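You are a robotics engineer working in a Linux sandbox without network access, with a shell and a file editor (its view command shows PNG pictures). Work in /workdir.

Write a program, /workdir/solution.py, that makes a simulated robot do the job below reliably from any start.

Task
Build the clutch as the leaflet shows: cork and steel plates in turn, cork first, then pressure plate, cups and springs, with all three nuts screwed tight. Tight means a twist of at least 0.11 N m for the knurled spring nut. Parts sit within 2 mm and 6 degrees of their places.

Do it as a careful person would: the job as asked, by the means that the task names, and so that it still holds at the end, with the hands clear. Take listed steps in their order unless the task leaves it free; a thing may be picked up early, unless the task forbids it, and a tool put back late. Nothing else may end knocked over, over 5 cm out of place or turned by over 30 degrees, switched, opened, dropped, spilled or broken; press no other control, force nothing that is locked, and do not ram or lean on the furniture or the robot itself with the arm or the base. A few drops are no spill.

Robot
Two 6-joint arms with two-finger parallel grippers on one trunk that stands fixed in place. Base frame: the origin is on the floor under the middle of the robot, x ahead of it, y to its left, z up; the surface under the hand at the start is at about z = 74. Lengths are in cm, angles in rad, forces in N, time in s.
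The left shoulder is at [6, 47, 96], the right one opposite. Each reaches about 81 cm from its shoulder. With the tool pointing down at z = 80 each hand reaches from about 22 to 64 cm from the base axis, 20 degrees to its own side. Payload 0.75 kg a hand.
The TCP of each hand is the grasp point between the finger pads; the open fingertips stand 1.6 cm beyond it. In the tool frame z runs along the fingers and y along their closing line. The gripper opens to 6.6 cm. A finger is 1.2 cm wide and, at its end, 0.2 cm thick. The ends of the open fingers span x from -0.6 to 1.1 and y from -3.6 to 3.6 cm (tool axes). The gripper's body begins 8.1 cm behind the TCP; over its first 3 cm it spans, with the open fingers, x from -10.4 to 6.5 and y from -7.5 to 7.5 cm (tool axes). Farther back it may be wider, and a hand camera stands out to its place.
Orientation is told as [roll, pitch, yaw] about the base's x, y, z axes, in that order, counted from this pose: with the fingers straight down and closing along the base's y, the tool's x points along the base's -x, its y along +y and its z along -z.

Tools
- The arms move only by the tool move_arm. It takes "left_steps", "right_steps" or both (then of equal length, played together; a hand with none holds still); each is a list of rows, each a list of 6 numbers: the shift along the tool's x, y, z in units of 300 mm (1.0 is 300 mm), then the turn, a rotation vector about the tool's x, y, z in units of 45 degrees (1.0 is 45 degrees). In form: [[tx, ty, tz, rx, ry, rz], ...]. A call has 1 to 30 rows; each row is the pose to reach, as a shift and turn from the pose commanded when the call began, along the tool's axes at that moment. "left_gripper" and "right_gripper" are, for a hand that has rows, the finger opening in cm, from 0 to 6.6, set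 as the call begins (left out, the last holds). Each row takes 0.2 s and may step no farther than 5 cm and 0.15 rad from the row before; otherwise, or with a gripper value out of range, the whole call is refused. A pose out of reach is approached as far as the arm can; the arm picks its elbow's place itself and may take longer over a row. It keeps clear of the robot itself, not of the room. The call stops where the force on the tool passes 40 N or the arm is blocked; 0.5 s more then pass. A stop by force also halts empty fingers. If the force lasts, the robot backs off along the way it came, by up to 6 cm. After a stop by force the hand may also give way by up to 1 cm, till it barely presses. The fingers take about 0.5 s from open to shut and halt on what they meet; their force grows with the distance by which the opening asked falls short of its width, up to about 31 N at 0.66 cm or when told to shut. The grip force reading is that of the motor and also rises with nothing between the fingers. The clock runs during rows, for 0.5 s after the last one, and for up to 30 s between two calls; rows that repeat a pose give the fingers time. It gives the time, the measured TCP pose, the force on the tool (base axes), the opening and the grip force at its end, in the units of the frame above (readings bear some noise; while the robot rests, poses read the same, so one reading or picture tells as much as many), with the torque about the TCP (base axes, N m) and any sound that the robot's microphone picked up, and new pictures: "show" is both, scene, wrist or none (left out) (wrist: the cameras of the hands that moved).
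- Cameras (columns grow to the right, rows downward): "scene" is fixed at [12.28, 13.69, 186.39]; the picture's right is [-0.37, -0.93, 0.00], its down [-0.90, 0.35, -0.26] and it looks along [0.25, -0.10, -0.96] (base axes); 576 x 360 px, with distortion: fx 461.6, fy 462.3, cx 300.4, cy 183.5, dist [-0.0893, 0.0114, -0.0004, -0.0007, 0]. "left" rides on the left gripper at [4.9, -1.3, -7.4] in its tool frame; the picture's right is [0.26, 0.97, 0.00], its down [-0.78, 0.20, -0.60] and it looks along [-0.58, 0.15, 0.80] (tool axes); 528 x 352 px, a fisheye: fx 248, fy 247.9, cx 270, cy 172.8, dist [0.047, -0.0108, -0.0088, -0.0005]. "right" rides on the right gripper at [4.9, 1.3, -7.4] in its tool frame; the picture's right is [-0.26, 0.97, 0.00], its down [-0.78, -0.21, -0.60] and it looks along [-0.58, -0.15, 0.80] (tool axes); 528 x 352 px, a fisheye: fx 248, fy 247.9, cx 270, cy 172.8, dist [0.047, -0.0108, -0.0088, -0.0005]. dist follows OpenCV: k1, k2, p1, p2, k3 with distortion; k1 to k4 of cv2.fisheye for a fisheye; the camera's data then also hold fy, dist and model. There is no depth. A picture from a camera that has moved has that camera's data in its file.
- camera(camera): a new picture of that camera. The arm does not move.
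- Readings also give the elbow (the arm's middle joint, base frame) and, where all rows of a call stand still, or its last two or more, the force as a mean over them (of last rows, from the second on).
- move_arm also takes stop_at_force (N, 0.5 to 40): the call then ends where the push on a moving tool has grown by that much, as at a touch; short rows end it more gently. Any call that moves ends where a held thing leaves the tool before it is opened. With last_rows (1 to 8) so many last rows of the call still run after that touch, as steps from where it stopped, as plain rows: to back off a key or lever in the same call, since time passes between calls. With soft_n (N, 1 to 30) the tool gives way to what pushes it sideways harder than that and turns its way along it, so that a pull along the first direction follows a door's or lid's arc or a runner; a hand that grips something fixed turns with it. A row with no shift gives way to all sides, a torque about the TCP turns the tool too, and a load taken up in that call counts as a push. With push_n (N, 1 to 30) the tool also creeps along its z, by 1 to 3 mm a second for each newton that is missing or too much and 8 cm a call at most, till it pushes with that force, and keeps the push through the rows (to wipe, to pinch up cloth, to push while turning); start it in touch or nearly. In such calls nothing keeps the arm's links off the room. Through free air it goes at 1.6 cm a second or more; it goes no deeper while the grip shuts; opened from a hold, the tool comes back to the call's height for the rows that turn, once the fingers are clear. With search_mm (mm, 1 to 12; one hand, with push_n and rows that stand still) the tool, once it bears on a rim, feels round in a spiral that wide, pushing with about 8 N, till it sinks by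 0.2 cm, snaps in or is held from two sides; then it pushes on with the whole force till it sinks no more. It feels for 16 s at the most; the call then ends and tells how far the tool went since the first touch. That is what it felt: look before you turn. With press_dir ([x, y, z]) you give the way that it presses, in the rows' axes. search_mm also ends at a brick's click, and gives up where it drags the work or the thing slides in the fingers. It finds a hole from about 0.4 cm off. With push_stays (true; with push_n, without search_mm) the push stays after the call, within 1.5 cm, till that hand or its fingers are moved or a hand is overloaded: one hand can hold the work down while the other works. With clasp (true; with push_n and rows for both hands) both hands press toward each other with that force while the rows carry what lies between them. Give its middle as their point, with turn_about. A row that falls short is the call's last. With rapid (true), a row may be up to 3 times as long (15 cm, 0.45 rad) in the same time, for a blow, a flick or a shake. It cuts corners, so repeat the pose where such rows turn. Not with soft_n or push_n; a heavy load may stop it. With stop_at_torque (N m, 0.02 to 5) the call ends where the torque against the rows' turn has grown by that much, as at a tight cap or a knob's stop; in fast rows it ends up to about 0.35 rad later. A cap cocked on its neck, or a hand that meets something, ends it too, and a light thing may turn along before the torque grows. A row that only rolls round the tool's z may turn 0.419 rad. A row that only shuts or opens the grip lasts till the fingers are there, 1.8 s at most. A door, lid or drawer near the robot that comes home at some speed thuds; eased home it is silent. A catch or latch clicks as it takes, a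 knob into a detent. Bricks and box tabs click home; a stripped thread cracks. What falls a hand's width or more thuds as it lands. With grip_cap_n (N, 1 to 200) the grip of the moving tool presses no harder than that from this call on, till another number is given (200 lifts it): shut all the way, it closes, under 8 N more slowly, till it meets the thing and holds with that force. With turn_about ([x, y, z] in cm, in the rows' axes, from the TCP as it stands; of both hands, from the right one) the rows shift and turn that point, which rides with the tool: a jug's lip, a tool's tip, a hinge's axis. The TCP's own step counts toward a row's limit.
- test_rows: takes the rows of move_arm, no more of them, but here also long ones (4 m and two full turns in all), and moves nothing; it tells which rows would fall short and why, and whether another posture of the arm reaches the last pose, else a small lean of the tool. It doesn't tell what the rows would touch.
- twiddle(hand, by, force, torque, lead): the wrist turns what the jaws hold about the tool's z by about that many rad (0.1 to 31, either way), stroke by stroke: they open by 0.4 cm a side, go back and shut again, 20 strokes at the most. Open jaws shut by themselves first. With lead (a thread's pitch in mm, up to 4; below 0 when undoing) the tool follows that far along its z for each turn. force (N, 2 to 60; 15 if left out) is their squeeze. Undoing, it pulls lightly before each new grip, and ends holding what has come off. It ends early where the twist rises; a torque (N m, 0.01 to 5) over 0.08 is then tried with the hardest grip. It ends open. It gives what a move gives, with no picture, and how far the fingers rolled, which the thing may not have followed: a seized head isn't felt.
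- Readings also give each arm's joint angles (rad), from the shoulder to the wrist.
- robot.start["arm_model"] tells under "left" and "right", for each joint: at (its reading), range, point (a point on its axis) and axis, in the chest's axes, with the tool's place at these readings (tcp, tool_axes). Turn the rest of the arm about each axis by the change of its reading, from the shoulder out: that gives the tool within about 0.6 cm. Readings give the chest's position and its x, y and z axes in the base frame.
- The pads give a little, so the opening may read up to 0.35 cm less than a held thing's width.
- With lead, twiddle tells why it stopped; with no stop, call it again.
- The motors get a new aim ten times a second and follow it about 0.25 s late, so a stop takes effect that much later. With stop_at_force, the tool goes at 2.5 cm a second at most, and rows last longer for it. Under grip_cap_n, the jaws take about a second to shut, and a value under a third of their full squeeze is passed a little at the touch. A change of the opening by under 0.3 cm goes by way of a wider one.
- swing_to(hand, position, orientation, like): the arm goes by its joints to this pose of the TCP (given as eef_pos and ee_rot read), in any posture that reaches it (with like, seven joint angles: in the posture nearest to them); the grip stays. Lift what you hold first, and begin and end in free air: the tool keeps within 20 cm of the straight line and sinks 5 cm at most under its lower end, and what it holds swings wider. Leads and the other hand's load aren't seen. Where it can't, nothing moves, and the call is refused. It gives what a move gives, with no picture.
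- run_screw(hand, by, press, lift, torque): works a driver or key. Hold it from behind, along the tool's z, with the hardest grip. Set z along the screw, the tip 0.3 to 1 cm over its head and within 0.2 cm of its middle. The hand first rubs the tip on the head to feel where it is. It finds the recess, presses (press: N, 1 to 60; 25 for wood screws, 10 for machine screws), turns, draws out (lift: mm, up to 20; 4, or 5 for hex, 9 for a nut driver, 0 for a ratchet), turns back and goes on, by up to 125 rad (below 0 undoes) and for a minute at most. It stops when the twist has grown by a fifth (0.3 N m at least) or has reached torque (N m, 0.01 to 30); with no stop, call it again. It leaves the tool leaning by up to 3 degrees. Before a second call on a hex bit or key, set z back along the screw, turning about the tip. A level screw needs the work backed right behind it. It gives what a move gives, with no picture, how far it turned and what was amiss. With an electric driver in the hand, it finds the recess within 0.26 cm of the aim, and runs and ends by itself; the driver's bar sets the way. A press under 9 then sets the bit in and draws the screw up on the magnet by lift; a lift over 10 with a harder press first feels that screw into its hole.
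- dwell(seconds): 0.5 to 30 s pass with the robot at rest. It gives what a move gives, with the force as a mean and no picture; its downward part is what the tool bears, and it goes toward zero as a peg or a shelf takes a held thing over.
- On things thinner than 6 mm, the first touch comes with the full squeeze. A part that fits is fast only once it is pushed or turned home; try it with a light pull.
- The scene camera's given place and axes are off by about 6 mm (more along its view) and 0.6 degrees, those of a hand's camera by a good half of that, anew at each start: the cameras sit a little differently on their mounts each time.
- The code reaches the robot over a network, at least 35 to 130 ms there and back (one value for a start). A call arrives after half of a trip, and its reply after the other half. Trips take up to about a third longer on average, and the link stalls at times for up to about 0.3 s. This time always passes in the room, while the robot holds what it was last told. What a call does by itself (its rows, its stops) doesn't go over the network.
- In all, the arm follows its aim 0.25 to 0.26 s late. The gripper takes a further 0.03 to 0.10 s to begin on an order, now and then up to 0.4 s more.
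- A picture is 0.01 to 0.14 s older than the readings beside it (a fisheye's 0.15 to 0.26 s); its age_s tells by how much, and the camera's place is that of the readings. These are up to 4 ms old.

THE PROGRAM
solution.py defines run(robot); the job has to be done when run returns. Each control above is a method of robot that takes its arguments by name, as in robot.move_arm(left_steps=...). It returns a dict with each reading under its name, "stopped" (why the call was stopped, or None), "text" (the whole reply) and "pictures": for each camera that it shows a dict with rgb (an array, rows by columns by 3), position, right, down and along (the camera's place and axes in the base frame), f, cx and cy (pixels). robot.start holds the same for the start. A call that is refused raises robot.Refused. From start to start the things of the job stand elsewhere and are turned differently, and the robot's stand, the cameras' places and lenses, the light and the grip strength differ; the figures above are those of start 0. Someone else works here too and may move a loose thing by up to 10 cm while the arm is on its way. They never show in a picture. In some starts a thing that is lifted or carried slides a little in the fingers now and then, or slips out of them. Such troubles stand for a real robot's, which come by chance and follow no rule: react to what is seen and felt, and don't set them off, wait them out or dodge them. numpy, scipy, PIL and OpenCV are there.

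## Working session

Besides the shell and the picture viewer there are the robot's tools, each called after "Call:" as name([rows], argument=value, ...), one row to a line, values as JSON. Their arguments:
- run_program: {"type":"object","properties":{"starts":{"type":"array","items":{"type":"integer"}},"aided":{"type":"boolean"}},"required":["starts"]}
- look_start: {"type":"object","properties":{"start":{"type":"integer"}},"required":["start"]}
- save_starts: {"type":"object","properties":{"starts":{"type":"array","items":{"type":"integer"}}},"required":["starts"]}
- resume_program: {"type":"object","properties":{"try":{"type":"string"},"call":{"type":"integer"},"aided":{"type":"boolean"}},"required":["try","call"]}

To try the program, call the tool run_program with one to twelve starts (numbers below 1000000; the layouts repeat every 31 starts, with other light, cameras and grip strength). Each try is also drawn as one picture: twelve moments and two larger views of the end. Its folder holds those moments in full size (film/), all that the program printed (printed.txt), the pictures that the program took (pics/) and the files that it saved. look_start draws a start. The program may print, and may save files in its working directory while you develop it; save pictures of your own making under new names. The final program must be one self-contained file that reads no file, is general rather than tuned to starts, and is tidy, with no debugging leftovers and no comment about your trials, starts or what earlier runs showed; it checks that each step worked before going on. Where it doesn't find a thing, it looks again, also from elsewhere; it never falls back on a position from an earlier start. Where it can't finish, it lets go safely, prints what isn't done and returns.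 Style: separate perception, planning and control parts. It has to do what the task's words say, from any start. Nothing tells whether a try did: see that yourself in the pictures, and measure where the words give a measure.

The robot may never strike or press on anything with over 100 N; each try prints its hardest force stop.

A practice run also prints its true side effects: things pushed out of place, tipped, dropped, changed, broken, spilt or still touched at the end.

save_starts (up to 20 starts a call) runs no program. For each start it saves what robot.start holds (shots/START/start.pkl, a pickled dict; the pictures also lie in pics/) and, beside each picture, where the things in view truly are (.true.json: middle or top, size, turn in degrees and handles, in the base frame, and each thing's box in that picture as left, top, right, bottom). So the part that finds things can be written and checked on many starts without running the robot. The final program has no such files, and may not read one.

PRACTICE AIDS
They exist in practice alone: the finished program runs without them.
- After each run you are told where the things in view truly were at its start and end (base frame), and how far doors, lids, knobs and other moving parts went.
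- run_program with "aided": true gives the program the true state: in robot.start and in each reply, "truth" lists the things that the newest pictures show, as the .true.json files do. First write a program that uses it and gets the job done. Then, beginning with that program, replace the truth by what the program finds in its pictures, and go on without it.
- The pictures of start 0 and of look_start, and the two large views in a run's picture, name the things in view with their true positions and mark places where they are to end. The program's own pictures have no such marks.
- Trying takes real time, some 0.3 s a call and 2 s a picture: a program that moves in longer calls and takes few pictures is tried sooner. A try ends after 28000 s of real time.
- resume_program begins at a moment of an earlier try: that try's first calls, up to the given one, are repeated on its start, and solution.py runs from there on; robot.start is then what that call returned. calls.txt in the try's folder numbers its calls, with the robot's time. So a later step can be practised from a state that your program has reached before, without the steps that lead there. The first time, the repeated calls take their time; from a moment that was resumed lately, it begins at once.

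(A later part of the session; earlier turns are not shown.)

```bash
cd /workdir; cat src/e_scene.py
```

```text
# --------------------------------------------------------------------------
# Perception: what is where
# --------------------------------------------------------------------------

def standing(place):
    return flat_pose(place[0, 3], place[1, 3], TABLE, yaw_of(place))


def of_kind(things, shape):
    return [thing for thing in things if thing.shape.name == shape.name]


class Scene:
    """The things on the table as they were last seen."""

    WORKPLACE = (-20, -49), (22, 49)

    def __init__(self, start):
        self.calibration = Calibration(start)
        self.trays, self.basket, self.leaflet, self.parts = {}, None, None, []
        self.leads, self.basket_lost, self.basket_home, self.mounts_known = [], False, None, set()

    def middle(self):
        """The frame on the table between the two trays."""
        return blend(self.trays["left"].pose, self.trays["right"].pose, 0.5)

    def spot_tray(self, shot):
        """Looks for the tray on a hand's own side."""
        hand, side = shot.hand, SIDES[shot.hand]
        if hand not in self.mounts_known and self.calibration.learn_mount(shot):
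            self.mounts_known.add(hand)
        if hand not in self.trays:
            picture = self.calibration.picture(shot)
            fit = find_tray(picture, Tray(side), np.array([48, 10 + 32 * side, TABLE]), 22)
            if merit(fit) > 0.45:
                self.trays[hand] = Thing(Tray(side), standing(fit.pose))
                self.calibration.note(shot, picture, self.trays[hand], fit)
                self.calibration.solve(4)
        return hand in self.trays and hand in self.mounts_known

    def spot_basket(self, picture, centre, reach):
        shape = self.basket.shape if self.basket else Basket()
        fit = find_basket(picture, shape, centre, reach)
        note('basket', tell(fit.pose), merit(fit))
        if merit(fit) > 0.38:
            self.basket, self.basket_lost = Thing(shape, standing(fit.pose)), False
        return merit(fit) > 0.38

    def spot_leaflet(self, picture):
        fit = find_leaflet(picture, Leaflet(), self.middle() @ flat_pose(18, 0, 0))
        note('leaflet', tell(inverse(self.middle()) @ fit.pose), merit(fit))
        if merit(fit) > 0.4:
            self.leaflet = Thing(Leaflet(), standing(fit.pose))
        return merit(fit) > 0.4

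    def calibrate(self, shot):
        """Betters the calibration by the trays and the basket in a shot."""
        picture = self.calibration.picture(shot)
        rough = sum(sighting.hand == shot.hand for sighting in self.calibration.sightings) < 4
        for thing in [*self.trays.values(), *filter(None, [self.basket])]:
            if picture.shows(picture.project(apply(thing.pose, thing.shape.edges(picture.eye_in(thing.pose))[0]))
                             ).mean() > 0.35:
                fit = nearby_fit(picture, thing.shape, thing.pose, doubt(1, 1, 2, 2))
                if rough and thing is not self.basket:
                    fit = max(fit, find_tray(picture, thing.shape, thing.pose[:3, 3], 5), key=merit)
                if merit(fit) > (0.4 if thing is self.basket else 0.55):
                    self.calibration.note(shot, picture, thing, fit)
        self.calibration.solve(3 if rough else 1)

    def missing(self, shape):
        """How many parts of a kind are neither in the basket nor known on the table."""
        return (len(of_kind(seats(self.basket.shape), shape))
                - len(of_kind(self.parts + self.basket.shape.mounted, shape)))

    def lose(self, part):
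        """Keeps only a lead to a part that is not as it was thought to be."""
        self.parts.remove(part)
        self.leads.append(part)

    def lying_on(self, part):
        """The known parts that lie on a plate."""
        return [other for other in self.parts if isinstance(part.shape, Plate) and other is not part
                and apart(other.pose, part.pose) < 4.1 + other.shape.size
                and other.pose[2, 3] + other.shape.bottom > part.pose[2, 3] - 0.5 * part.shape.thick - 0.1
                and other.pose[2, 3] > part.pose[2, 3]]

    def things(self):
        return [*self.trays.values(), *filter(None, (self.basket, self.leaflet)), *self.parts]

    def support(self, points):
        """The height of the table or the tray under points."""
        return TABLE + Tray.top * np.any([box_distance(apply(inverse(tray.pose), points)[..., :2], *tray.shape.bounds()) < 0
                                          for tray in self.trays.values()], axis=0)

    def uncovered(self, shot):
        """A shot as a picture less what the basket, the leaflet and the known parts cover."""
        picture = self.calibration.picture(shot)
        for thing in [self.basket, self.leaflet, *self.parts]:
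            for hull in thing.shape.hulls():
                picture.hide(apply(thing.pose, hull), 1)
        return picture

    def is_new(self, shape, place):
        """Whether a part at a place would be another than the known ones."""
        if isinstance(shape, Plate):
            return all(apart(place, other.pose) > 2.5 for other in of_kind(self.parts, shape) + [self.basket])
        return all(apart(place, other.pose) > 1.1 for other in self.parts if isinstance(other.shape, Sleeve))

    def suspect_plates(self, shots, shape, centre, reach):
        """Places at which the shots seem to show a kind of plate, the likeliest first."""
        found = []
        for shot in shots:
            picture = self.calibration.picture(shot)
            for level in (TABLE + 0.6, TABLE + Tray.rail_top + 0.3):
                found += [(merit(fit), fit.pose) for fit in find_plates(
                    picture, shape, np.array([*centre[:2], level]), reach, 4, doubt(0.5, 0.6, 4, 4))]
        places = []
        for score, place in sorted(found, key=first, reverse=True):
            if score > 0.25 and self.is_new(shape, place) and all(apart(place, other[1]) > 2.5 for other in places):
                places.append((score, place))
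        return places

    def suspect_sleeves(self, shots, shapes, centre, reach):
        """For each of some kinds of small part, the places at which the shots seem to show one."""
        maps = []
        for shot in shots:
            view = LevelView(self.uncovered(shot), np.array([*centre[:2], TABLE + Tray.top]), reach, 0.25)
            maps.append(view.blobs([shape.tint for shape in shapes]))
        beyond = box_distance(apply(inverse(self.middle()), view.points)[..., :2], *self.WORKPLACE)
        suspects = []
        for kind in np.swapaxes(maps, 0, 1):
            scores = cv2.GaussianBlur(median_of(kind), (0, 0), 1) * np.interp(beyond, (0, 4, 12), (1, 0.5, 0))
            suspects.append([(scores[cell], flat_pose(*view.points[cell]))
                             for cell in peaks_of(scores, 5, 8) if scores[cell] > 0.06])
        return suspects

    def identify(self, picture, shape, place):
        """The pose of a part that seems to be near a place, or None if it is not there."""
        if isinstance(shape, Plate):
            fits = [nearby_fit(picture, shape, place, doubt(0.5, 0.5, 3, 4), 1.0)]
            fits += find_plates(picture, shape, place[:3, 3], 1.5, 2, doubt(0.5, 0.5, 4, 4))
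            fit = max(fits, key=merit)
        else:
            levels = {self.support(place[:3, 3] + 1.5 * heading(k * np.pi / 2)) for k in range(4)}
            fit = find_sleeve(picture, shape, [picture.on_level(picture.project(place[:3, 3]), level + 1) - UP
                                               for level in levels])
        note('identify', shape.name, tell(fit.pose), '%.2f %d' % (fit.support, fit.count), true_near(shape, fit.pose))
        return fit.pose if is_there(picture, shape, fit) else None

    def refit(self, picture, part, reach):
        """The pose of a part within reach of its last place, or None if it is not there."""
        shape, last = part.shape, part.pose
        if isinstance(shape, Plate):
            fit = nearby_fit(picture, shape, last, doubt(0.5, 0.2, 1.5, 4), reach)
        else:
            height = self.support(last[:3, 3]) + (shape.rests()[-1][2, 3] if is_lying(last) else shape.top)
            guess = raised(last, height - last[2, 3]) if abs(height - last[2, 3]) < 0.5 else last
            fit = resting_fit(picture, shape, best_slid(picture, shape, guess, reach, 0.1)[1])
        note('sight', shape.name, tell(fit.pose), '%.2f %d' % (fit.support, fit.count), fit.pose[:3, 3] - last[:3, 3], true_near(shape, fit.pose))
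        return fit.pose if is_there(picture, shape, fit) else None

    def refit_held(self, picture, tool, shape, held, firm):
        """Fits a part in the fingers anew; if it was `firm` there, only clear signs show that it has slid."""
        spreads = np.array([0.25, 0.06, 0.2, 1.5 * DEG, 3 * DEG, 1.5 * DEG])
        prior, passes = in_axes(np.diag(spreads ** -2), held[:3, :3]), (2, 1.5, 1, 0.8, 0.7)
        steps = np.arange(-0.5, 0.51, 0.1)
        poses = np.array([tool @ pose(None, (x, 0, z)) @ held for x in steps for z in steps[1::2]])
        start = poses[np.argmax(edge_scores(picture, shape, poses, 1.5))]
        loose = fit_shape(picture, shape, tool @ held, prior, passes, start)
        if not firm:
            return loose
        tight = fit_shape(picture, shape, tool @ held, 12 * prior, passes[2:])
        return loose if loose.support > tight.support + 0.07 else tight

    def refit_basket(self, picture, screens=(), settled=False):
        """Fits the basket anew, and tells whether it is there; if `settled` it was just seen from about here."""
        basket = self.basket
        shape = Screened(basket.shape, basket.pose, screens, picture.camera)
        if settled:
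            fit = fit_shape(picture, shape, basket.pose, doubt(0.08, 0.08, 0.3, 0.4), (1.5, 1, 0.8, 0.7))
        else:
            fit = nearby_fit(picture, shape, basket.pose, doubt(0.3, 0.2, 0.5, 1))
        note('  basket', '%.2f %d' % (fit.support, fit.count), tell(fit.pose), true_near(Basket, fit.pose))
        if fit.support > 0.36 and fit.count > 25:
            basket.pose = fit.pose
        return basket.pose is fit.pose

    def seat_fit(self, picture, seat):
        """Finds a part at or over its seat, level or tipped; the pose is in the basket's frame."""
        shape, frame = seat.shape, self.basket.pose
        if isinstance(shape, Plate):
            hub, wall = (max(top + shape.thick - seat.pose[2, 3], 0.35) for top in (Basket.hub_top, Basket.wall_top))
            tipped = [(0.63 * hub, hub / 7.8)] if isinstance(shape, SteelPlate) else [(0.5 * wall, wall / 10.3)]
            guesses = [raised(seat.pose, rise) for rise in (0, hub, wall)] + [
                raised(pose(turn(tilt * heading(k * np.pi / 3))) @ pose(seat.pose[:3, :3]), seat.pose[2, 3] + rise)
                for k in range(6) for rise, tilt in tipped + [((hub + wall) / 2, (wall - hub) / 8.3)]]
            prior = doubt(0.2, 0.2, 2, 3)
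        else:
            guesses = [raised(seat.pose, rise) for rise in np.arange(0, 4.1, 0.4)]
            prior = doubt(0.1, 0.3, 2, 1)
        fits = [fit_shape(picture, Screened(shape, frame @ guess, [self.basket], picture.camera), frame @ guess, prior,
                          (2, 1.2, 0.8, 0.7)) for guess in guesses]
        note('  seat fits', np.array([merit(fit) for fit in fits]))
        fit = max(fits, key=merit)
        return fit._replace(pose=inverse(frame) @ fit.pose)
```

```bash
cd /workdir; cat src/h_space.py src/i_plan.py
```

```text
# --------------------------------------------------------------------------
# Planning: where a hand can be, and how it gets there
# --------------------------------------------------------------------------

def lattice(low, high, spacing):
    """Points on the faces of a box."""
    axes = [np.linspace(a, b, 2 + int((b - a) / spacing)) for a, b in zip(low, high)]
    points = np.array(list(itertools.product(*axes)))
    return points[box_distance(points, low, high) > -1e-6]


HAND_BODY = np.concatenate([
    lattice((-2.9, -7.5, -11), (2.9, 7.5, -8), 3), lattice((-2.9, -3.4, -7.5), (2.9, 3.4, -5.2), 3),
    lattice((3.8, -2.9, -9), (6.6, 2.9, -6.2), 2.5),
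    lattice((-10.5, -2.3, -15), (-5.5, 2.3, -10), 3), lattice((-3.5, -3.5, -23), (3.5, 3.5, -12), 5)])


def finger_points(gap):
    """Points on both fingers, in the tool's frame."""
    shape, points = Fingertips(gap), []
    for side, rise in itertools.product((-1, 1), (0, 0.3, 0.7, 1.1, 1.5, 2, 2.6, 3.3, 4, 5, 6.5)):
        corners = shape.corners(side, rise)
        points += list(np.linspace(corners[::2], corners[1::2], 5))
    return np.concatenate(points)


def pointing(yaw, lean=0.0, toward=0.0):
    """A tool's rotation: its camera looks along yaw, and its fingers lean off the vertical toward a heading."""
    return rot_z(toward) @ rot_y(-lean) @ rot_z(yaw - toward) @ DOWNWARD


class Space:
    """Knows which poses the arms reach and how far these keep from the things on the table."""

    LOW = np.array([-2.0, -1.2, 0.3, -1.9, 0.17, -2.8])
    HIGH = np.array([2.0, 1.39, 2.75, 1.9, 2.12, 2.8])

    def __init__(self, scene):
        self.scene, self.calibration = scene, scene.calibration

    def bearing(self, hand, point):
        offset = point - self.calibration.linkage[hand].shoulder
        return np.arctan2(offset[1], offset[0])

    def strain(self, hand, tool):
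        """How awkward a pose is for an arm; infinite where it is out of reach."""
        joints = self.calibration.joints(hand, tool)
        room = np.minimum(joints - self.LOW, self.HIGH - joints)
        if room.min() < 0:
            return np.inf
        return np.sum(np.maximum(0.3 - room, 0)) + 0.08 * joints[3] ** 2 + 0.03 * joints[5] ** 2

    def gaps(self, points, ignore=(), enough=3.0):
        """The distance from each point to the table and the things on it, as far as it matters."""
        gaps = np.minimum(points[:, 2] - TABLE, enough)
        for thing in self.scene.things():
            if thing not in ignore:
                near = np.linalg.norm(points - thing.pose[:3, 3], axis=1) < thing.shape.size + enough
                if near.any():
                    gaps[near] = np.minimum(gaps[near], thing.shape.distance(apply(inverse(thing.pose), points[near])))
        return gaps

    def clearance(self, points, ignore=()):
        return self.gaps(points, ignore).min()

    def view(self, hand, target, distance, spin=0.0, slant=0.0):
        """The cost and the pose of a free hand that sees a target, at about this turn of the wrist and slant."""
        bearing, points = self.bearing(hand, target), np.r_[HAND_BODY, finger_points(6.6)]
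        eye, sight = self.calibration.lens(hand)[:3, 3], unit(np.array([-0.33, 0.09 * SIDES[hand], 1.0]))
        options = []
        for lean, twist, back in itertools.product(np.arange(-14, 56, 7) * DEG, np.arange(-4, 5) * 0.65, (0, 4, 8)):
            rotation = pointing(bearing + spin + twist, lean, bearing)
            tool = pose(rotation, target - rotation @ (eye + (distance + back) * sight))
            amiss = abs(np.arccos(-(rotation @ sight)[2]) - slant) + 0.3 * min(abs(twist), 1) + 0.05 * back
            options.append((self.strain(hand, tool) + amiss, tool))
        best = (np.inf, None)
        for cost, tool in sorted(options, key=first):
            if cost < best[0] and self.clearance(apply(tool, points)) > 2:
                line_of_sight = target + np.arange(3, 11)[:, None] * unit(apply(tool, eye) - target)
                best = min(best, (cost + 0.4 * max(1.5 - self.clearance(line_of_sight), 0), tool), key=first)
        return best

    def route(self, hand, start, goal, points):
        """Joint readings that lead from one posture to another, high enough for points that ride with the tool."""
        ends = [self.calibration.tool(hand, joints) for joints in (start, goal)]
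        needed = min([2.0] + [self.clearance(apply(tool, points)) - 0.3 for tool in ends])
        best = (-np.inf, None)
        for level in (0, 84, 88, 92, 97, 103):
            corners = [self.calibration.joints(hand, raised(tool, level - tool[2, 3]), 0.35)
                       for tool in ends if level > tool[2, 3]]
            corners = [np.clip(joints, self.LOW, self.HIGH) for joints in corners] + [goal]
            least = min(self.clearance(apply(self.calibration.tool(hand, joints), points))
                        for a, b in zip([start] + corners, corners)
                        for joints in np.linspace(a, b, 3 + int(np.abs(b - a) @ [20, 20, 12, 8, 8, 4])))
            if least >= needed:
                return corners
            best = max(best, (least, corners), key=first)
        return best[1]


# --------------------------------------------------------------------------
# Planning: which hand takes a part, how, and where to
# --------------------------------------------------------------------------

Hold = namedtuple("Hold", "tool pinch width lean")
Seat = namedtuple("Seat", "shape pose stud")
Move = namedtuple("Move", "cost hand hold grasp place")
Plan = namedtuple("Plan", "cost move last")
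NO_MOVE = Move(np.inf, None, None, None, None)
ROOM = 0.7
TIP = np.array([0.3, 0, Fingertips.end])
NUT_PINCH = np.array([0.24, 0, Fingertips.end - 0.45])


def hold_at(point, yaw, lean, depth, width, across=0.3):
    """A hold with a point of the part between the pads, so deep in from the fingertips."""
    rotation, pinch = pointing(yaw, lean, yaw), np.array([across, 0, Fingertips.end - depth])
    return Hold(pose(rotation, point - rotation @ pinch), pinch, width, lean)


def holds(shape):
    """The ways to hold a part, apart from those that its symmetry adds."""
    if isinstance(shape, PressurePlate):
        return [hold_at(0.95 * UP, yaw, lean, 0.45, 2 * shape.knob)
                for yaw in np.arange(0, 120, 15) * DEG for lean in np.array([0, 15, 30, 42]) * DEG]
    if isinstance(shape, Plate):
        angle, outer = (0, shape.tab_end) if isinstance(shape, CorkPlate) else (np.pi / 6, shape.outer)
        point = (outer + shape.inner) / 2 * heading(angle) - shape.thick / 2 * UP
        return [hold_at(point, angle + side * np.pi / 2, lean, shape.thick / 2 + 0.2, outer - shape.inner)
                for side in (-1, 1) for lean in np.array([0, 8, 15, 22, 30, -15]) * DEG]
    return [hold_at((shape.top - shape.grip) * UP, 0, lean, 0.3 + 0.1 * (lean == 0), 2 * shape.rim,
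                    0.24 if isinstance(shape, Nut) and not lean else 0.3)
            for lean in np.unique(np.outer((-1, 1), (0, 12, 22, 30, 36, 42, 48, 54, 62, 75, 90))) * DEG]


def end_holds(shape):
    """The ways to hold a small part by its ends."""
    hold = hold_at(np.zeros(3), 0, 0.0, 0.2, shape.length)
    return [hold._replace(tool=pose(rot_z(spin * DEG) @ rot_x(side * np.pi / 2)) @ hold.tool)
            for side in (-1, 1) for spin in (0, 4, 8, 12)]


def turns(shape):
    """The turns that leave a part as it is."""
    count = shape.symmetry or 24
    spins = [pose(rot_z(2 * np.pi * k / count)) for k in range(count)]
    flipped = [pose(rot_x(np.pi)) @ spin for spin in spins]
    return spins + flipped if shape.reversible else spins


def seats(basket):
    """Where the parts belong in the basket's frame, in the order of the leaflet."""
    places, level = [], basket.floor
    for shape in [CorkPlate(), SteelPlate()] * 3 + [CorkPlate(), PressurePlate()]:
        level += shape.thick
        yaw = {CorkPlate: 0, SteelPlate: np.pi / 6, PressurePlate: basket.first_stud}[type(shape)]
        places.append(Seat(shape, flat_pose(0, 0, level, yaw), None))
    cup_bottom = level + Cup.flange - Cup.length
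    for shape, bottom in ((Cup(), cup_bottom), (Spring(), cup_bottom + Cup.floor), (Nut(), basket.stud_top)):
        places += [Seat(shape, flat_pose(*stud, bottom - shape.bottom), k) for k, stud in enumerate(basket.studs())]
    return places


def crowding(gaps, wanted):
    """The cost of fingers that come nearer to things than wanted."""
    if gaps.min() < -0.35:
        return np.inf
    return 3 * max(wanted - gaps.min(), 0) + 6 * max(-gaps.min(), 0) + np.maximum(wanted - gaps, 0).sum() / 10


class Planner:
    """Chooses hands, holds and resting places."""

    HOVER, REGRASP, MOST_DRAG = 4.5, 2.0, 4.2
    NUT_HEIGHT, MOST_SKEW, FIRST_TURN = 8.8, 17 * DEG, 0.8

    def __init__(self, scene, space):
        self.scene, self.space = scene, space
        self.attempt, self.shunned = None, []

    def shun_attempt(self):
        """Makes the tool pose of the last attempt dear, so that the next is made in another way."""
        self.shunned += [] if self.attempt is None else [self.attempt]
        self.attempt = None

    def reach_cost(self, hand, tool):
        if tool[2, 2] > -0.45:
            return np.inf
        failures = sum(apart(tool, other) < 1.5 and np.trace(tool[:3, :3].T @ other[:3, :3]) > 2.75
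                       for other in self.shunned)
        return failures + max(self.space.strain(hand, tool), self.space.strain(hand, raised(tool, self.HOVER)))

    def cheapest(self, hand, tools, room_cost):
        """The best of some tool poses: first by reach, then by the room for the hand."""
        best = (np.inf, None)
        for cost, k in sorted((self.reach_cost(hand, tool), k) for k, tool in enumerate(tools)):
            if cost >= best[0]:
                break
            best = min(best, (cost + room_cost(tools[k]), k), key=first)
        return best

    def on_table(self, hand, hold, part, place):
        """The cost of holding a part at a place on the table, and the part's best turn there."""
        fingers, give = finger_points(hold.width + ROOM), 0.2 * isinstance(part.shape, Plate)

        def room_cost(tool):
            if self.space.clearance(apply(tool, HAND_BODY), [part]) < 0.7:
                return np.inf
            return crowding(self.space.gaps(apply(raised(tool, give), fingers), [part], 1.0), 0.4) + 8 * tool[2, 1] ** 2

        places = [place @ turn for turn in turns(part.shape)]
        cost, k = self.cheapest(hand, [turned @ hold.tool for turned in places], room_cost)
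        return cost, None if k is None else places[k]

    def release_height(self, seat, held):
        """How far over its seat a part has to be let go, for the fingertips to stay clear."""
        basket, tips = self.scene.basket.shape, Fingertips(1.0).corners(1, 0)
        lowest = apply(seat.pose @ inverse(held), tips)[:, 2].min()
        return max(max(basket.hub_top, basket.level) + 0.15 - lowest, seat.shape.drop)

    def in_basket(self, hand, hold, seat):
        """The cost of bringing a part to its seat, and the part's best turn there."""
        basket, fingers = self.scene.basket, finger_points(hold.width + 0.5)

        def room_cost(tool):
            if self.space.clearance(apply(tool, HAND_BODY)) < 0.7:
                return np.inf
            cost = crowding(basket.shape.close_distance(apply(inverse(basket.pose) @ tool, fingers), seat.stud), 0.25)
            if isinstance(seat.shape, Nut):
                cost += self.space.strain(hand, raised(swivelled(tool, hold.pinch, self.FIRST_TURN), 1))
            return cost

        height = self.release_height(seat, inverse(hold.tool))
        places = [seat.pose @ turn for turn in turns(seat.shape) if turn[2, 2] > 0]
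        cost, k = self.cheapest(hand, [raised(basket.pose @ place, height) @ hold.tool for place in places], room_cost)
        return cost + abs(hold.lean) * (3 if isinstance(seat.shape, Plate) else 1), None if k is None else places[k]

    def hold_cost(self, hand, hold):
        """Rings are best seen on the side away from the camera; a level hand is the most exact."""
        return 0.3 * (inverse(hold.tool)[1, 3] * SIDES[hand] < -1) + 0.3 * abs(hold.lean)

    def grasps(self, part, place, ways=holds):
        """For each hand and hold, the cheapest way to hold a part that lies at a place."""
        options = {}
        for hand, (k, hold) in itertools.product(SIDES, enumerate(ways(part.shape))):
            cost, turned = self.on_table(hand, hold, part, place)
            if np.isfinite(cost):
                options[hand, k] = Move(cost + self.hold_cost(hand, hold), hand, hold, turned, None)
        return options

    def direct(self, grasps, seat_costs):
        return min((move._replace(cost=move.cost + seat_costs[key][0], place=seat_costs[key][1])
                    for key, move in grasps.items()), key=first, default=NO_MOVE)

    def seat_costs(self, seat):
        return {(hand, k): self.in_basket(hand, hold, seat)
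                for hand in SIDES for k, hold in enumerate(holds(seat.shape))}

    def carry(self, grasps, part, place):
        """The cheapest way to set a part down at a place."""
        best = NO_MOVE
        for move in sorted(grasps.values(), key=first):
            if move.cost < best.cost:
                cost, turned = self.on_table(move.hand, move.hold, part, place)
                best = min(best, move._replace(cost=move.cost + cost, place=turned), key=first)
        return best

    def is_free(self, part, place, footprint):
        return self.space.clearance(apply(place, footprint), [part]) > 0.25

    def level_feet(self, spacing, footing, overhang=0):
        """Points on the table and the trays round which a circle lies level, but for some twelfths of it in a row."""
        spots = itertools.product(np.arange(Scene.WORKPLACE[0][0] + 4.5, 13, spacing), np.arange(-42, 43, spacing), [0])
        points = apply(self.scene.middle(), list(spots))
        levels = self.scene.support(points[:, None] + arc(footing, 0, 12)[0])
        points[:, 2] = levels.max(axis=1)
        low = levels < points[:, 2:]
        return points[~np.all([np.roll(low, k, axis=1) for k in range(overhang + 1)], axis=0).any(axis=1)]

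    def stations(self, part):
        """Free places at which a part can rest upright, each with a cost; a plate is best raised off its ground."""
        shape = part.shape
        if isinstance(shape, Sleeve):
            places = [(0, flat_pose(*foot - shape.bottom * UP)) for foot in self.level_feet(3, 1.5)]
            radii = (0.1, 0.8, 1.6, 2.4)
        else:
            places = [(0, tray.pose @ flat_pose(*spot, Tray.rail_top + shape.thick))
                      for tray in self.scene.trays.values() for spot in tray.shape.rests()]
            places += [(1, flat_pose(*foot + shape.thick * UP)) for foot in self.level_feet(1.5, 4.3, 4)]
            radii = np.arange(shape.size, shape.inner - 1, -0.5)
        footprint = np.concatenate([arc(radius, shape.bottom + 0.3, 6 + int(14 * radius))[0] for radius in radii])
        others = [other for other in self.scene.parts if other is not part and isinstance(other.shape, Plate)]
        return [(cost, place) for cost, place in places if self.is_free(part, place, footprint)
                and all(apart(place, other.pose) > other.shape.size + shape.size for other in others)]

    def spread(self, stations, rank, count):
        """The best ranked stations that lie some way from each other."""
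        chosen = []
        for cost, place in sorted(stations, key=lambda station: station[0] + rank(station[1][:3, 3])):
            if len(chosen) < count and all(apart(place, other) > 4 or cost != extra for extra, other in chosen):
                chosen.append((cost, place))
        return chosen

    def handy(self, stations, hands, count):
        """The stations that lie best for all of some hands."""
        shoulders = [self.space.calibration.linkage[hand].shoulder for hand in hands]
        return self.spread(stations, lambda point: 0.15 * max(
            abs(np.hypot(*(point - shoulder)[:2]) - 45) for shoulder in shoulders), count)

    def by_station(self, part, grasps, seat_costs, stations, best):
        """The best plan that sets a part down at one of some stations, if it betters the best so far."""
        yaws = np.arange(0, 1, 0.25) * 2 * np.pi / part.shape.symmetry if part.shape.symmetry else [0]
        for (extra, station), yaw in itertools.product(stations, yaws):
            place = station @ pose(rot_z(yaw))
            move = self.carry(grasps, part, place)
            if move.cost + extra + self.REGRASP < best.cost:
                cost = move.cost + extra + self.REGRASP + self.direct(self.grasps(part, place), seat_costs).cost
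                best = min(best, Plan(cost, move, False), key=first)
        return best

    def to_seat(self, part, seat):
        """The best plan for bringing a part to its seat: its cost, its first move, and whether that is the last."""
        grasps, seat_costs = self.grasps(part, part.pose), self.seat_costs(seat)
        move = self.direct(grasps, seat_costs)
        best = Plan(move.cost, move, True)
        if best.cost < min(cost for cost, _ in seat_costs.values()) + self.REGRASP + 0.5:
            return best
        fitting = {hand for (hand, _), (cost, _) in seat_costs.items() if np.isfinite(cost)}
        stations = self.stations(part)
        for hands in {frozenset([hand, other]) for hand in fitting for other, _ in grasps}:
            best = self.by_station(part, grasps, seat_costs, self.handy(stations, hands, 5), best)
        if best.cost > 9 and isinstance(part.shape, Sleeve):
            best = min(best, self.lay_down(part, grasps), key=first)
        if best.cost > 12 and is_lying(part.pose):
            best = min(best, self.lay_down(part, self.grasps(part, part.pose, end_holds)), key=first)
        return best

    def lay_down(self, part, grasps):
        """A plan that first lays a small part where it is easy to stand up: with its top toward the shoulder."""
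        best = NO_MOVE
        for hand in {hand for hand, _ in grasps}:
            for _, place in self.handy(self.stations(part), [hand], 4):
                foot = place[:3, 3] + part.shape.bottom * UP
                lying = flat_pose(*foot, self.space.bearing(hand, foot) + np.pi) @ part.shape.rests()[2]
                if apart(lying, part.pose) > 2 or lying[:3, 2] @ part.pose[:3, 2] < 0.8:
                    best = min(best, self.carry(grasps, part, lying), key=first)
        return Plan(best.cost + 3 * self.REGRASP, best, False)

    def aside(self, part):
        """The cheapest move of a plate to a free place."""
        grasps = self.grasps(part, part.pose)
        stations = [station for station in self.stations(part) if apart(station[1], part.pose) > 10.5]
        return min((self.carry(grasps, part, place) for hand in {hand for hand, _ in grasps}
                    for _, place in self.handy(stations, [hand], 5)), key=first, default=NO_MOVE)

    def making_room(self, part):
        """The small shift of the basket after which a part is easiest to take, or None if none helps."""
        basket, home = self.scene.basket, self.scene.basket_home
        place, best = basket.pose, (np.inf, None)
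        rim = rectangle((-Basket.base_x, -Basket.base_y), (Basket.base_x, Basket.base_y), 1.0, 20)[0]
        needed = min(0.6, self.space.clearance(apply(place, rim), [basket]) - 0.1)
        for distance, k in itertools.product((0.6 * self.MOST_DRAG, self.MOST_DRAG), range(16)):
            shift = (home + distance * heading(k * np.pi / 8) - place[:3, 3]) * (1, 1, 0)
            if all(self.space.clearance(apply(shifted(place, share * shift), rim), [basket]) > needed for share in (0.5, 1)):
                basket.pose = shifted(place, 0.9 * shift)
                away = min(apart(basket.pose, pose(None, arm.shoulder)) for arm in self.space.calibration.linkage.values())
                costs = [move.cost for move in self.grasps(part, part.pose).values()]
                best = min(best, (min(costs, default=np.inf) - 0.05 * len(costs) + 0.1 * max(away, 57), shift), key=first)
        basket.pose = place
        return best[1]

    def stud_grip(self, shift):
        """The hand and the pose with which to drag the basket by the stud that lies best in line with a shift."""
        basket, fingers, options = self.scene.basket, finger_points(1.6), []
        for hand, (stud, centre) in itertools.product(SIDES, enumerate(basket.shape.studs())):
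            tops = [part.pose[2, 3] + part.shape.top for part in basket.shape.mounted
                    if np.hypot(*(part.pose[:2, 3] - centre)) < 1]
            point = apply(basket.pose, (*centre, max([6.4] + tops) + 0.3))

            def room_cost(tool):
                gaps = basket.shape.close_distance(apply(inverse(basket.pose) @ tool, fingers), stud)
                return crowding(gaps, 0.3) + 2 * (1 + tool[2, 2]) + self.reach_cost(hand, shifted(tool, shift))

            turned = [pointing(yaw, lean, yaw) for yaw in np.arange(0, 360, 15) * DEG
                      for lean in np.array([0, 12, 24, 36, -12, -24, -36]) * DEG]
            tools = [pose(rotation, point - rotation @ TIP) for rotation in turned]
            cost, k = self.cheapest(hand, tools, room_cost)
            if k is not None and max(tops, default=0) < Basket.stud_top:
                offside = abs(np.cross(point - basket.pose[:3, 3], unit(shift))[2])
                options.append((cost + offside + point[2], hand, tools[k]))
        if not options:
            raise Impasse("the basket cannot be moved")
        return min(options, key=first)[1:]

    def resting_place(self, hand, hold, part):
        """The pose in which to set down a part that a hand holds."""
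        best = (np.inf, None)
        for extra, place in self.handy(self.stations(part), [hand], 8):
            cost, turned = self.on_table(hand, hold, part, place)
            best = min(best, (cost + extra, turned), key=first)
        if best[1] is None:
            raise Impasse("there is no place to set the %s down" % part.shape.name)
        return best[1]

    def touch(self, point):
        """The hand and the pose with which to set shut fingertips on a point in the basket's frame."""
        basket, fingers, options = self.scene.basket, finger_points(0), []

        def room_cost(tool):
            return (crowding(basket.shape.close_distance(apply(inverse(basket.pose) @ tool, fingers)), 0.2)
                    + 2 * (1 + tool[2, 2]))

        for hand in SIDES:
            tip = apply(basket.pose, point)
            turned = [pointing(yaw, lean, self.space.bearing(hand, tip))
                      for yaw in np.arange(0, 360, 15) * DEG for lean in np.array([0, 12, 24, 36]) * DEG]
            tools = [pose(rotation, tip - rotation @ TIP) for rotation in turned]
            cost, k = self.cheapest(hand, tools, room_cost)
            options += [] if k is None else [(cost, hand, tools[k])]
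        if not options:
            raise Impasse("a part that hangs in the basket is out of reach")
        return min(options, key=first)[1:]

    def nut_grip(self, hand, seat, sweep=0.0):
        """The most upright pose round a nut on its stud that can swivel by `sweep` either way; it is so swivelled."""
        point = apply(self.scene.basket.pose, (*seat.pose[:2, 3], self.NUT_HEIGHT))
        bearing = self.space.bearing(hand, point)
        for lean in np.arange(0, 46, 1.5) * DEG:
            rotation = pointing(bearing, lean, bearing)
            tool = pose(rotation, point - rotation @ NUT_PINCH)
            if all(self.space.calibration.joints(hand, raised(swivelled(tool, NUT_PINCH, angle), rise))[2] > 0.36
                   for angle in (-sweep, sweep) for rise in (0, 1)):
                break
        return swivelled(tool, NUT_PINCH, sweep)

    def nut_hand(self, seat):
        return min(SIDES, key=lambda hand: self.nut_grip(hand, seat)[2, 2]
                   + 1e-4 * np.linalg.norm(self.scene.basket.pose[:3, 3] - self.space.calibration.linkage[hand].shoulder))

    def nut_stroke(self, hand, seat):
        """How far the wrist can roll either way with a nut: the pads must stay about upright, and the hand clear."""
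        middle = self.nut_grip(hand, seat)
        for angle in np.arange(0.5, 2.61, 0.1):
            tools = [rolled(middle, NUT_PINCH, side * (angle + 0.1)) for side in (-1, 1)]
            if any(abs(tool[2, 1]) > np.sin(self.MOST_SKEW) or self.space.clearance(apply(tool, HAND_BODY)) < 0.7
                   for tool in tools):
                break
        return angle
```

```bash
cd /workdir; cat src/k_arm.py src/l_work.py
```

```text
# --------------------------------------------------------------------------
# Control: one arm
# --------------------------------------------------------------------------

class Arm:
    """Moves one hand to true poses.

    A joint follows its aim only once that lies beyond the joint's friction (PLAY) and its
    sag, so the aims are led by that much; `slack` is where each aim lies within the play.
    """

    PLAY = np.array([2.5, 5.0, 5.0, 1.5, 1.5, 4.0]) * 1e-3
    LOADED_PLAY = np.array([0.0, 0.011, 0.0, 0.0, 0.0, 0.0])
    LIGHT = np.array([0, 0, 0, 1, 1, 1])
    SAG = np.array([-0.022, -0.02, 0.0])
    ROW_SHIFT, ROW_TURN, MOST_ROWS = 4.0, 0.13, 30

    def __init__(self, robot, hand, calibration):
        self.robot, self.hand, self.calibration = robot, hand, calibration
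        self.linkage = calibration.linkage[hand]
        self.slack, self.lag = np.zeros(6), np.zeros(6)
        self.read(robot.start)

    def read(self, reply):
        self.joints = self.linkage.joints(read_tool(reply, self.hand))
        self.gap = reply[self.hand + "_finger_gap"]
        self.torque = np.array(reply[self.hand + "_wrist_torque"])
        self.reply = reply

    def tool(self):
        return self.calibration.tool(self.hand, self.joints)

    def joints_for(self, tool):
        return self.calibration.joints(self.hand, tool, 0.15)

    def holds(self):
        """Whether something keeps the shut fingers apart."""
        return self.gap > 0.5

    def play(self, joints):
        return self.PLAY + self.LOADED_PLAY * self.linkage.levers(joints)[0]

    def aim(self, joints, slack):
        aim = joints + slack
        aim[Calibration.SAGGING] += self.SAG * self.linkage.levers(joints)
        return aim

    def aims(self, path):
        """The poses to command for passing through joint readings, and the readings and slack at the end."""
        slack, before = self.slack * self.LIGHT, self.joints
        poses = [self.linkage.forward(self.aim(self.joints, self.slack))]
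        for joints in path:
            moving = np.abs(joints - before) > 4e-4
            slack = np.where(moving, self.play(joints) * np.sign(joints - before), slack)
            before = np.where(moving, joints, before)
            last, following = poses[-1], self.linkage.forward(self.aim(before, slack))
            step = step_between(last, following)
            count = 1 + int(max(np.linalg.norm(step[:3]) / 4.9, np.linalg.norm(step[3:]) / 0.147))
            poses += [blend(last, following, (k + 1) / count) for k in range(count)]
        return poses, before, slack

    def send(self, steps, gap=None, **options):
        """Plays steps from the commanded pose, in cm and rad along the tool's axes."""
        rows = [list(np.r_[step[:3] / 30, step[3:] / (np.pi / 4)]) for step in np.array(steps, float)]
        if gap is not None:
            options[self.hand + "_gripper"] = float(np.clip(gap, 0, 6.6))
        try:
            self.read(self.robot.move_arm(**{self.hand + "_steps": rows}, **options))
        except self.robot.Refused as refusal:
            raise Setback("a move was refused: %s" % refusal) from refusal

    def follow(self, path, gap=None, rest=0, **options):
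        """Passes through joint readings, one a row, and stays at the last for `rest` more rows."""
        poses, joints, slack = self.aims(path)
        if len(poses) - 1 + rest > self.MOST_ROWS:
            part = min(len(path) * 2 // 3, self.MOST_ROWS - 4)
            self.follow(path[:part], gap, **{**options, "show": "none"})
            return self.follow(path[part:], None, rest, **options)
        before, play = self.joints, self.play(joints)
        self.send([step_between(poses[0], aim) for aim in poses[1:] + poses[-1:] * rest], gap, **options)
        self.lag = slack + joints - self.joints
        driven = (np.abs(slack) > 0.9 * play) & (np.abs(self.joints - before) > 1.5e-3)
        self.slack = np.clip(self.lag, -play, play)
        self.slack += 0.6 * driven * (slack - self.slack)
        self.heed_stop()

    def heed_block(self):
        """Notes that the last move fell short because the hand met something."""
        self.slack = self.lag

    def heed_stop(self):
        """A stop puts the aims where the joints are; any but the asked one on torque is a setback."""
        if self.reply["stopped"]:
            self.slack = self.joints - self.aim(self.joints, 0)
            if "left the tool" in self.reply["stopped"]:
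                raise Slip("a part slipped out of the fingers")
            if "torque grew" not in self.reply["stopped"]:
                raise Setback(self.reply["stopped"])

    def roll(self, angle, pivot, stride=0.4, **options):
        """Turns the wrist alone, about a line along the fingers; this shakes the other joints to their aims."""
        count = 1 + int(abs(angle) / stride)
        self.send([np.r_[0, 0, 0, 0, 0, angle * (k + 1) / count] for k in range(count)],
                  turn_about=[float(pivot[0]), float(pivot[1]), 0.0], **options)
        self.slack = self.slack * np.exp(-(angle / 3) ** 2)
        self.slack[5] = np.sign(angle) * self.PLAY[5]
        self.heed_stop()

    def swivel(self, angle, pivot, press=0.0, **options):
        """Turns the hand slowly clockwise about the vertical through a riding point, aiming lower by `press`."""
        shares, tool = np.linspace(0, 1, 2 + int(abs(angle) / 0.07))[1:], raised(self.tool(), -press)
        self.follow([self.joints_for(swivelled(tool, pivot, share * angle)) for share in shares], **options)

    def stir(self, tool, point, heights, radii):
        """Circles a riding point about its place by the wrist, while the arm takes it through heights over it."""
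        start, path = raised(self.tool(), self.miss(tool, point)[2]), []
        for k, (height, radius) in enumerate(zip(heights, radii)):
            path.append(self.nudged(self.joints_for(raised(start, height)), shifted(tool, radius * heading(k)), point))
        self.follow(path)
        self.heed_block()

    def rows_for(self, start, end, stride):
        step = step_between(start, end)
        return 1 + int(max(np.linalg.norm(step[:3]) / stride, np.linalg.norm(step[3:]) / self.ROW_TURN))

    def glide(self, tool, stride=2.0, **options):
        """Goes straight to a pose."""
        start = self.tool()
        count = self.rows_for(start, tool, stride)
        self.follow([self.joints_for(blend(start, tool, (k + 1) / count)) for k in range(count)], **options)

    def travel(self, waypoints, **options):
        """Goes through joint readings, easing in and out."""
        corners = np.array([self.joints] + list(waypoints))
        fine = np.concatenate([np.linspace(a, b, 20, endpoint=False) for a, b in zip(corners, corners[1:])]
                              + [corners[-1:]])
        tools = [self.linkage.forward(joints) for joints in fine]
        steps = np.array([step_between(a, b) for a, b in zip(tools, tools[1:])])
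        costs = np.maximum(np.linalg.norm(steps[:, :3], axis=1) / self.ROW_SHIFT,
                           np.linalg.norm(steps[:, 3:], axis=1) / self.ROW_TURN) + 1e-9
        progress = np.r_[0, np.cumsum(costs)]
        count = int(progress[-1] + 3)
        pace = np.minimum(np.minimum(np.arange(count), np.arange(count)[::-1]) * 0.35 + 0.3, 1.0)
        marks = np.cumsum(pace) / pace.sum() * progress[-1]
        self.follow(np.array([np.interp(marks, progress, column) for column in fine.T]).T, **options)

    def miss(self, tool, point):
        """How far a point that rides with the tool is from where a pose would put it, and the turn about the vertical."""
        return self.miss_at(self.joints, tool, point)

    def miss_at(self, joints, tool, point):
        now = self.calibration.tool(self.hand, joints)
        return np.r_[apply(tool, point) - apply(now, point), turn_vector(tool[:3, :3] @ now[:3, :3].T)[2]]

    def nudged(self, joints, tool, point):
        """Joint readings with the wrist so changed that a riding point is over its place."""
        joints = joints.copy()
        for _ in range(2):
            axes, pivots = (rows[3:] for rows in self.linkage.axes(joints + self.calibration.offsets(self.hand, joints)))
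            answer = np.c_[np.cross(axes, apply(tool, point) - pivots)[:, :2], axes[:, 2]].T
            joints[3:] += np.linalg.solve(answer, self.miss_at(joints, tool, point)[[0, 1, 3]])
        return joints

    def edge(self, tool, point, stride=1.0, **options):
        """Brings a riding point to its place: the height by the arm, the rest by the wrist, which has little play."""
        rise = self.miss(tool, point)[2]
        joints = self.nudged(self.joints_for(raised(self.tool(), rise)) if abs(rise) > 0.12 else self.joints, tool, point)
        count = 1 + int(max(abs(rise) / stride, np.abs(joints - self.joints).max() / self.ROW_TURN))
        self.follow(np.linspace(self.joints, joints, count + 1)[1:], **options)
        note('    edge %.2f' % rise, self.miss(tool, point))

    def descend(self, tool, point):
        """Lowers a riding point to its place in ever shorter steps; tells whether nothing stopped it short."""
        shortfall, surplus = 0.0, np.zeros(6)
        for _ in range(5):
            left = -self.miss(tool, point)[2]
            if left < 0.13 or shortfall > 0.7:
                break
            aim = raised(tool, min(0.25 * left, 0.35) * (left > 0.2))
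            self.edge(aim, point, 0.4)
            shortfall += max(-self.miss(aim, point)[2], 0)
            surplus += self.lag - self.slack
        if shortfall > 0.7:
            self.slack = self.slack + surplus
        return self.miss(tool, point)[2] > -0.3

    def haul(self, shift):
        """Draws something heavy along, pulling harder step by step, and eases off at the end."""
        start, surplus, length = self.tool(), np.zeros(6), np.linalg.norm(shift)
        for _ in range(14):
            done = (self.tool() - start)[:3, 3] @ unit(shift)
            note('haul %.2f' % done, step_between(start, self.tool()), surplus, self.reply[self.hand + '_contact_force'], self.gap)
            if done > length - 0.3:
                break
            self.glide(shifted(start, min(done + 1.0, length) * unit(shift)), 0.3, rest=1)
            surplus += self.lag - self.slack
        self.slack = self.slack + surplus
        self.follow([self.joints], rest=2)

    def alight(self, tool, point, within):
        """Comes down to a pose in free air, from above again if it sank too far."""
        for _ in range(3):
            self.descend(tool, point)
            self.settle(tool, point, 0.1, 2)
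            if self.miss(tool, point)[2] < within:
                return
            self.edge(raised(tool, 0.1), point, 0.4)

    def settle(self, tool, point, within=0.07, tries=4):
        """Corrects the hand till the readings put a riding point over its place."""
        for _ in range(tries):
            miss = self.miss(tool, point)
            if np.hypot(miss[0], miss[1]) < within and abs(miss[3]) < 0.012:
                return
            self.edge(raised(tool, -miss[2]), point)

    def grip(self, gap, **options):
        self.follow([self.joints], gap, rest=2, **options)

    def shot(self):
        """The picture of the last reply."""
        return Shot(self.hand, self.joints, self.gap, self.reply["pictures"][self.hand])


# --------------------------------------------------------------------------
# Control: looking, picking up and putting down
# --------------------------------------------------------------------------

SEE = {"rest": 2, "show": "wrist"}


class Load:
    """A part in a hand, and its pose in the tool's frame."""

    def __init__(self, part, hold, held):
        self.part, self.hold, self.held = part, hold, held
        self.shape = part.shape

    def points(self):
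        return apply(self.held, self.shape.extent())

    def foot(self):
        """The middle of the part's underside, in the tool's frame."""
        return apply(self.held, self.shape.bottom * UP)

    def true_hold(self):
        return self.hold._replace(tool=inverse(self.held))


class Worker:
    """Handles the loose parts, with one arm at a time."""

    def __init__(self, robot):
        self.scene = Scene(robot.start)
        self.space = Space(self.scene)
        self.planner = Planner(self.scene, self.space)
        self.arms = {hand: Arm(robot, hand, self.scene.calibration) for hand in SIDES}
        self.arm, self.load = self.arms["left"], None
        self.parked = set()

    def park(self, hand):
        if hand not in self.parked:
            self.arm = self.arms[hand]
            self.go(pose(DOWNWARD, (32, 50 * SIDES[hand], 100)))
            self.parked.add(hand)

    def use(self, hand):
        """Makes a hand the working one, with the other out of its way."""
        for other in set(SIDES) - {hand}:
            self.park(other)
        self.arm = self.arms[hand]
        self.parked.discard(hand)

    def go(self, tool, **options):
        arm = self.arm
        points = [HAND_BODY, finger_points(max(arm.gap, options.get("gap") or 0))[::3]]
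        points += [self.load.points()] if self.load else []
        arm.travel(self.space.route(arm.hand, arm.joints, arm.joints_for(tool), np.concatenate(points)), **options)

    def rise(self, height=Planner.HOVER):
        self.arm.glide(raised(self.arm.tool(), height), 1.5, **SEE)

    def picture(self):
        return self.scene.calibration.picture(self.arm.shot())

    def look(self, target, distance, spin=0.0, slant=0.0, hands=SIDES):
        """Takes a picture of a point with the hand that sees it best; gives None if none does."""
        views = []
        for hand in hands:
            cost, tool = self.space.view(hand, np.asarray(target, float), distance, spin, slant)
            views.append((cost + 0.25 * (hand != self.arm.hand), hand, tool))
        _, hand, tool = min(views, key=first)
        if tool is None:
            return None
        self.use(hand)
        self.go(tool, gap=6.6, **SEE)
        return self.picture()

    def sight(self, part, reach):
        """Finds a loose part anew in the newest picture, and gives the change of its pose."""
        place = self.scene.refit(self.picture(), part, reach)
        if place is None:
            self.scene.lose(part)
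            raise Setback("the %s is not where it was" % part.shape.name)
        change, part.pose = place @ inverse(part.pose), place
        return change

    def pick(self, part, move):
        self.use(move.hand)
        arm, hold = self.arm, move.hold
        tool = self.planner.attempt = move.grasp @ hold.tool
        self.go(raised(tool, Planner.HOVER), gap=max(hold.width + ROOM, 4.0), **SEE)
        tool = self.sight(part, 1.2) @ tool
        arm.glide(raised(tool, 2.0), 1.0, **SEE)
        tool = self.sight(part, 0.4) @ tool
        arm.edge(raised(tool, 1.1), hold.pinch, gap=hold.width + ROOM + 0.3)
        arm.settle(tool, hold.pinch, 0.2)
        arm.alight(tool, hold.pinch, 0.17 if isinstance(part.shape, Plate) else 0.3)
        arm.grip(0)
        note('gap', arm.gap, 'of', hold.width, arm.miss(tool, hold.pinch))
        if abs(arm.gap - hold.width + 0.12) > 0.35:
            arm.grip(max(arm.gap, hold.width) + ROOM)
            self.scene.lose(part)
            raise Setback("the fingers missed the %s" % part.shape.name)
        held = inverse(arm.tool()) @ tool @ inverse(hold.tool)
        held[1, 3] -= apply(held, apply(hold.tool, hold.pinch))[1]
        self.load = Load(part, hold, held)
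        self.scene.parts.remove(part)
        self.rise()
        self.check_load(firm=False)

    def check_load(self, firm=True):
        """Finds how the part lies in the fingers now, and gives the picture."""
        load, tool, picture = self.load, self.arm.tool(), self.picture()
        if not self.arm.holds():
            raise Setback("the %s slipped out" % load.shape.name)
        fit = self.scene.refit_held(picture, tool, load.shape, load.held, firm)
        note('held', in_tool(load.held, inverse(tool) @ fit.pose), '%.2f %d gap %.2f' % (fit.support, fit.count, self.arm.gap), tell(fit.pose), true_near(load.shape, fit.pose))
        load.held, load.part.pose = inverse(tool) @ fit.pose, fit.pose
        return picture

    def let_go(self):
        self.arm.grip(max(self.arm.gap, self.load.hold.width) + 0.5)
        self.load = None

    def put_down(self, place):
        """Sets the held part down; `place` is its pose there."""
        arm, load = self.arm, self.load
        self.go(raised(place, Planner.HOVER) @ inverse(load.held), **SEE)
        self.check_load()
        arm.glide(raised(place, 1.2) @ inverse(load.held), 1.2)
        tool = raised(place, 0.05) @ inverse(load.held)
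        arm.descend(tool, load.foot())
        note('put miss', arm.miss(tool, load.foot()))
        load.part.pose = shifted(place, -arm.miss(tool, load.foot())[:3] * (1, 1, 0))
        self.scene.parts.append(load.part)
        self.let_go()
        self.rise()
        self.sight(load.part, 0.8)

    def drag_basket(self, shift):
        """Draws the basket a little way over the table, by one of its studs."""
        hand, tool = self.planner.stud_grip(shift)
        self.use(hand)
        arm, basket = self.arm, self.scene.basket
        held = inverse(tool) @ basket.pose
        self.go(raised(tool, Planner.HOVER), gap=1.6, **SEE)
        self.sight_basket()
        tool = basket.pose @ inverse(held)
        arm.glide(raised(tool, 2.8), 1.0)
        arm.settle(tool, TIP, 0.15)
        arm.descend(tool, TIP)
        try:
            arm.grip(0)
            arm.haul(shift)
        finally:
            basket.pose = shifted(basket.pose, -arm.miss(tool, TIP)[:3] * (1, 1, 0))
            arm.grip(1.6)
        self.rise()
        self.scene.spot_basket(self.picture(), basket.pose[:3, 3], 3)
        self.sight_basket()

    def sight_basket(self):
        """Finds the basket anew in the newest picture."""
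        if not self.scene.refit_basket(self.picture()):
            self.scene.basket_lost = True
            raise Setback("the basket is not where it was")

    def withdraw(self):
        """Takes the hand up and away from a step that failed; what it still holds is set down."""
        arm, load = self.arm, self.load
        if load and not arm.holds():
            self.scene.leads.append(Thing(load.shape, arm.tool() @ load.held))
            self.load = None
        if arm.tool()[2, 3] < TABLE + 14:
            self.rise()
        if self.load:
            self.put_down(self.planner.resting_place(arm.hand, load.true_hold(), load.part))
```

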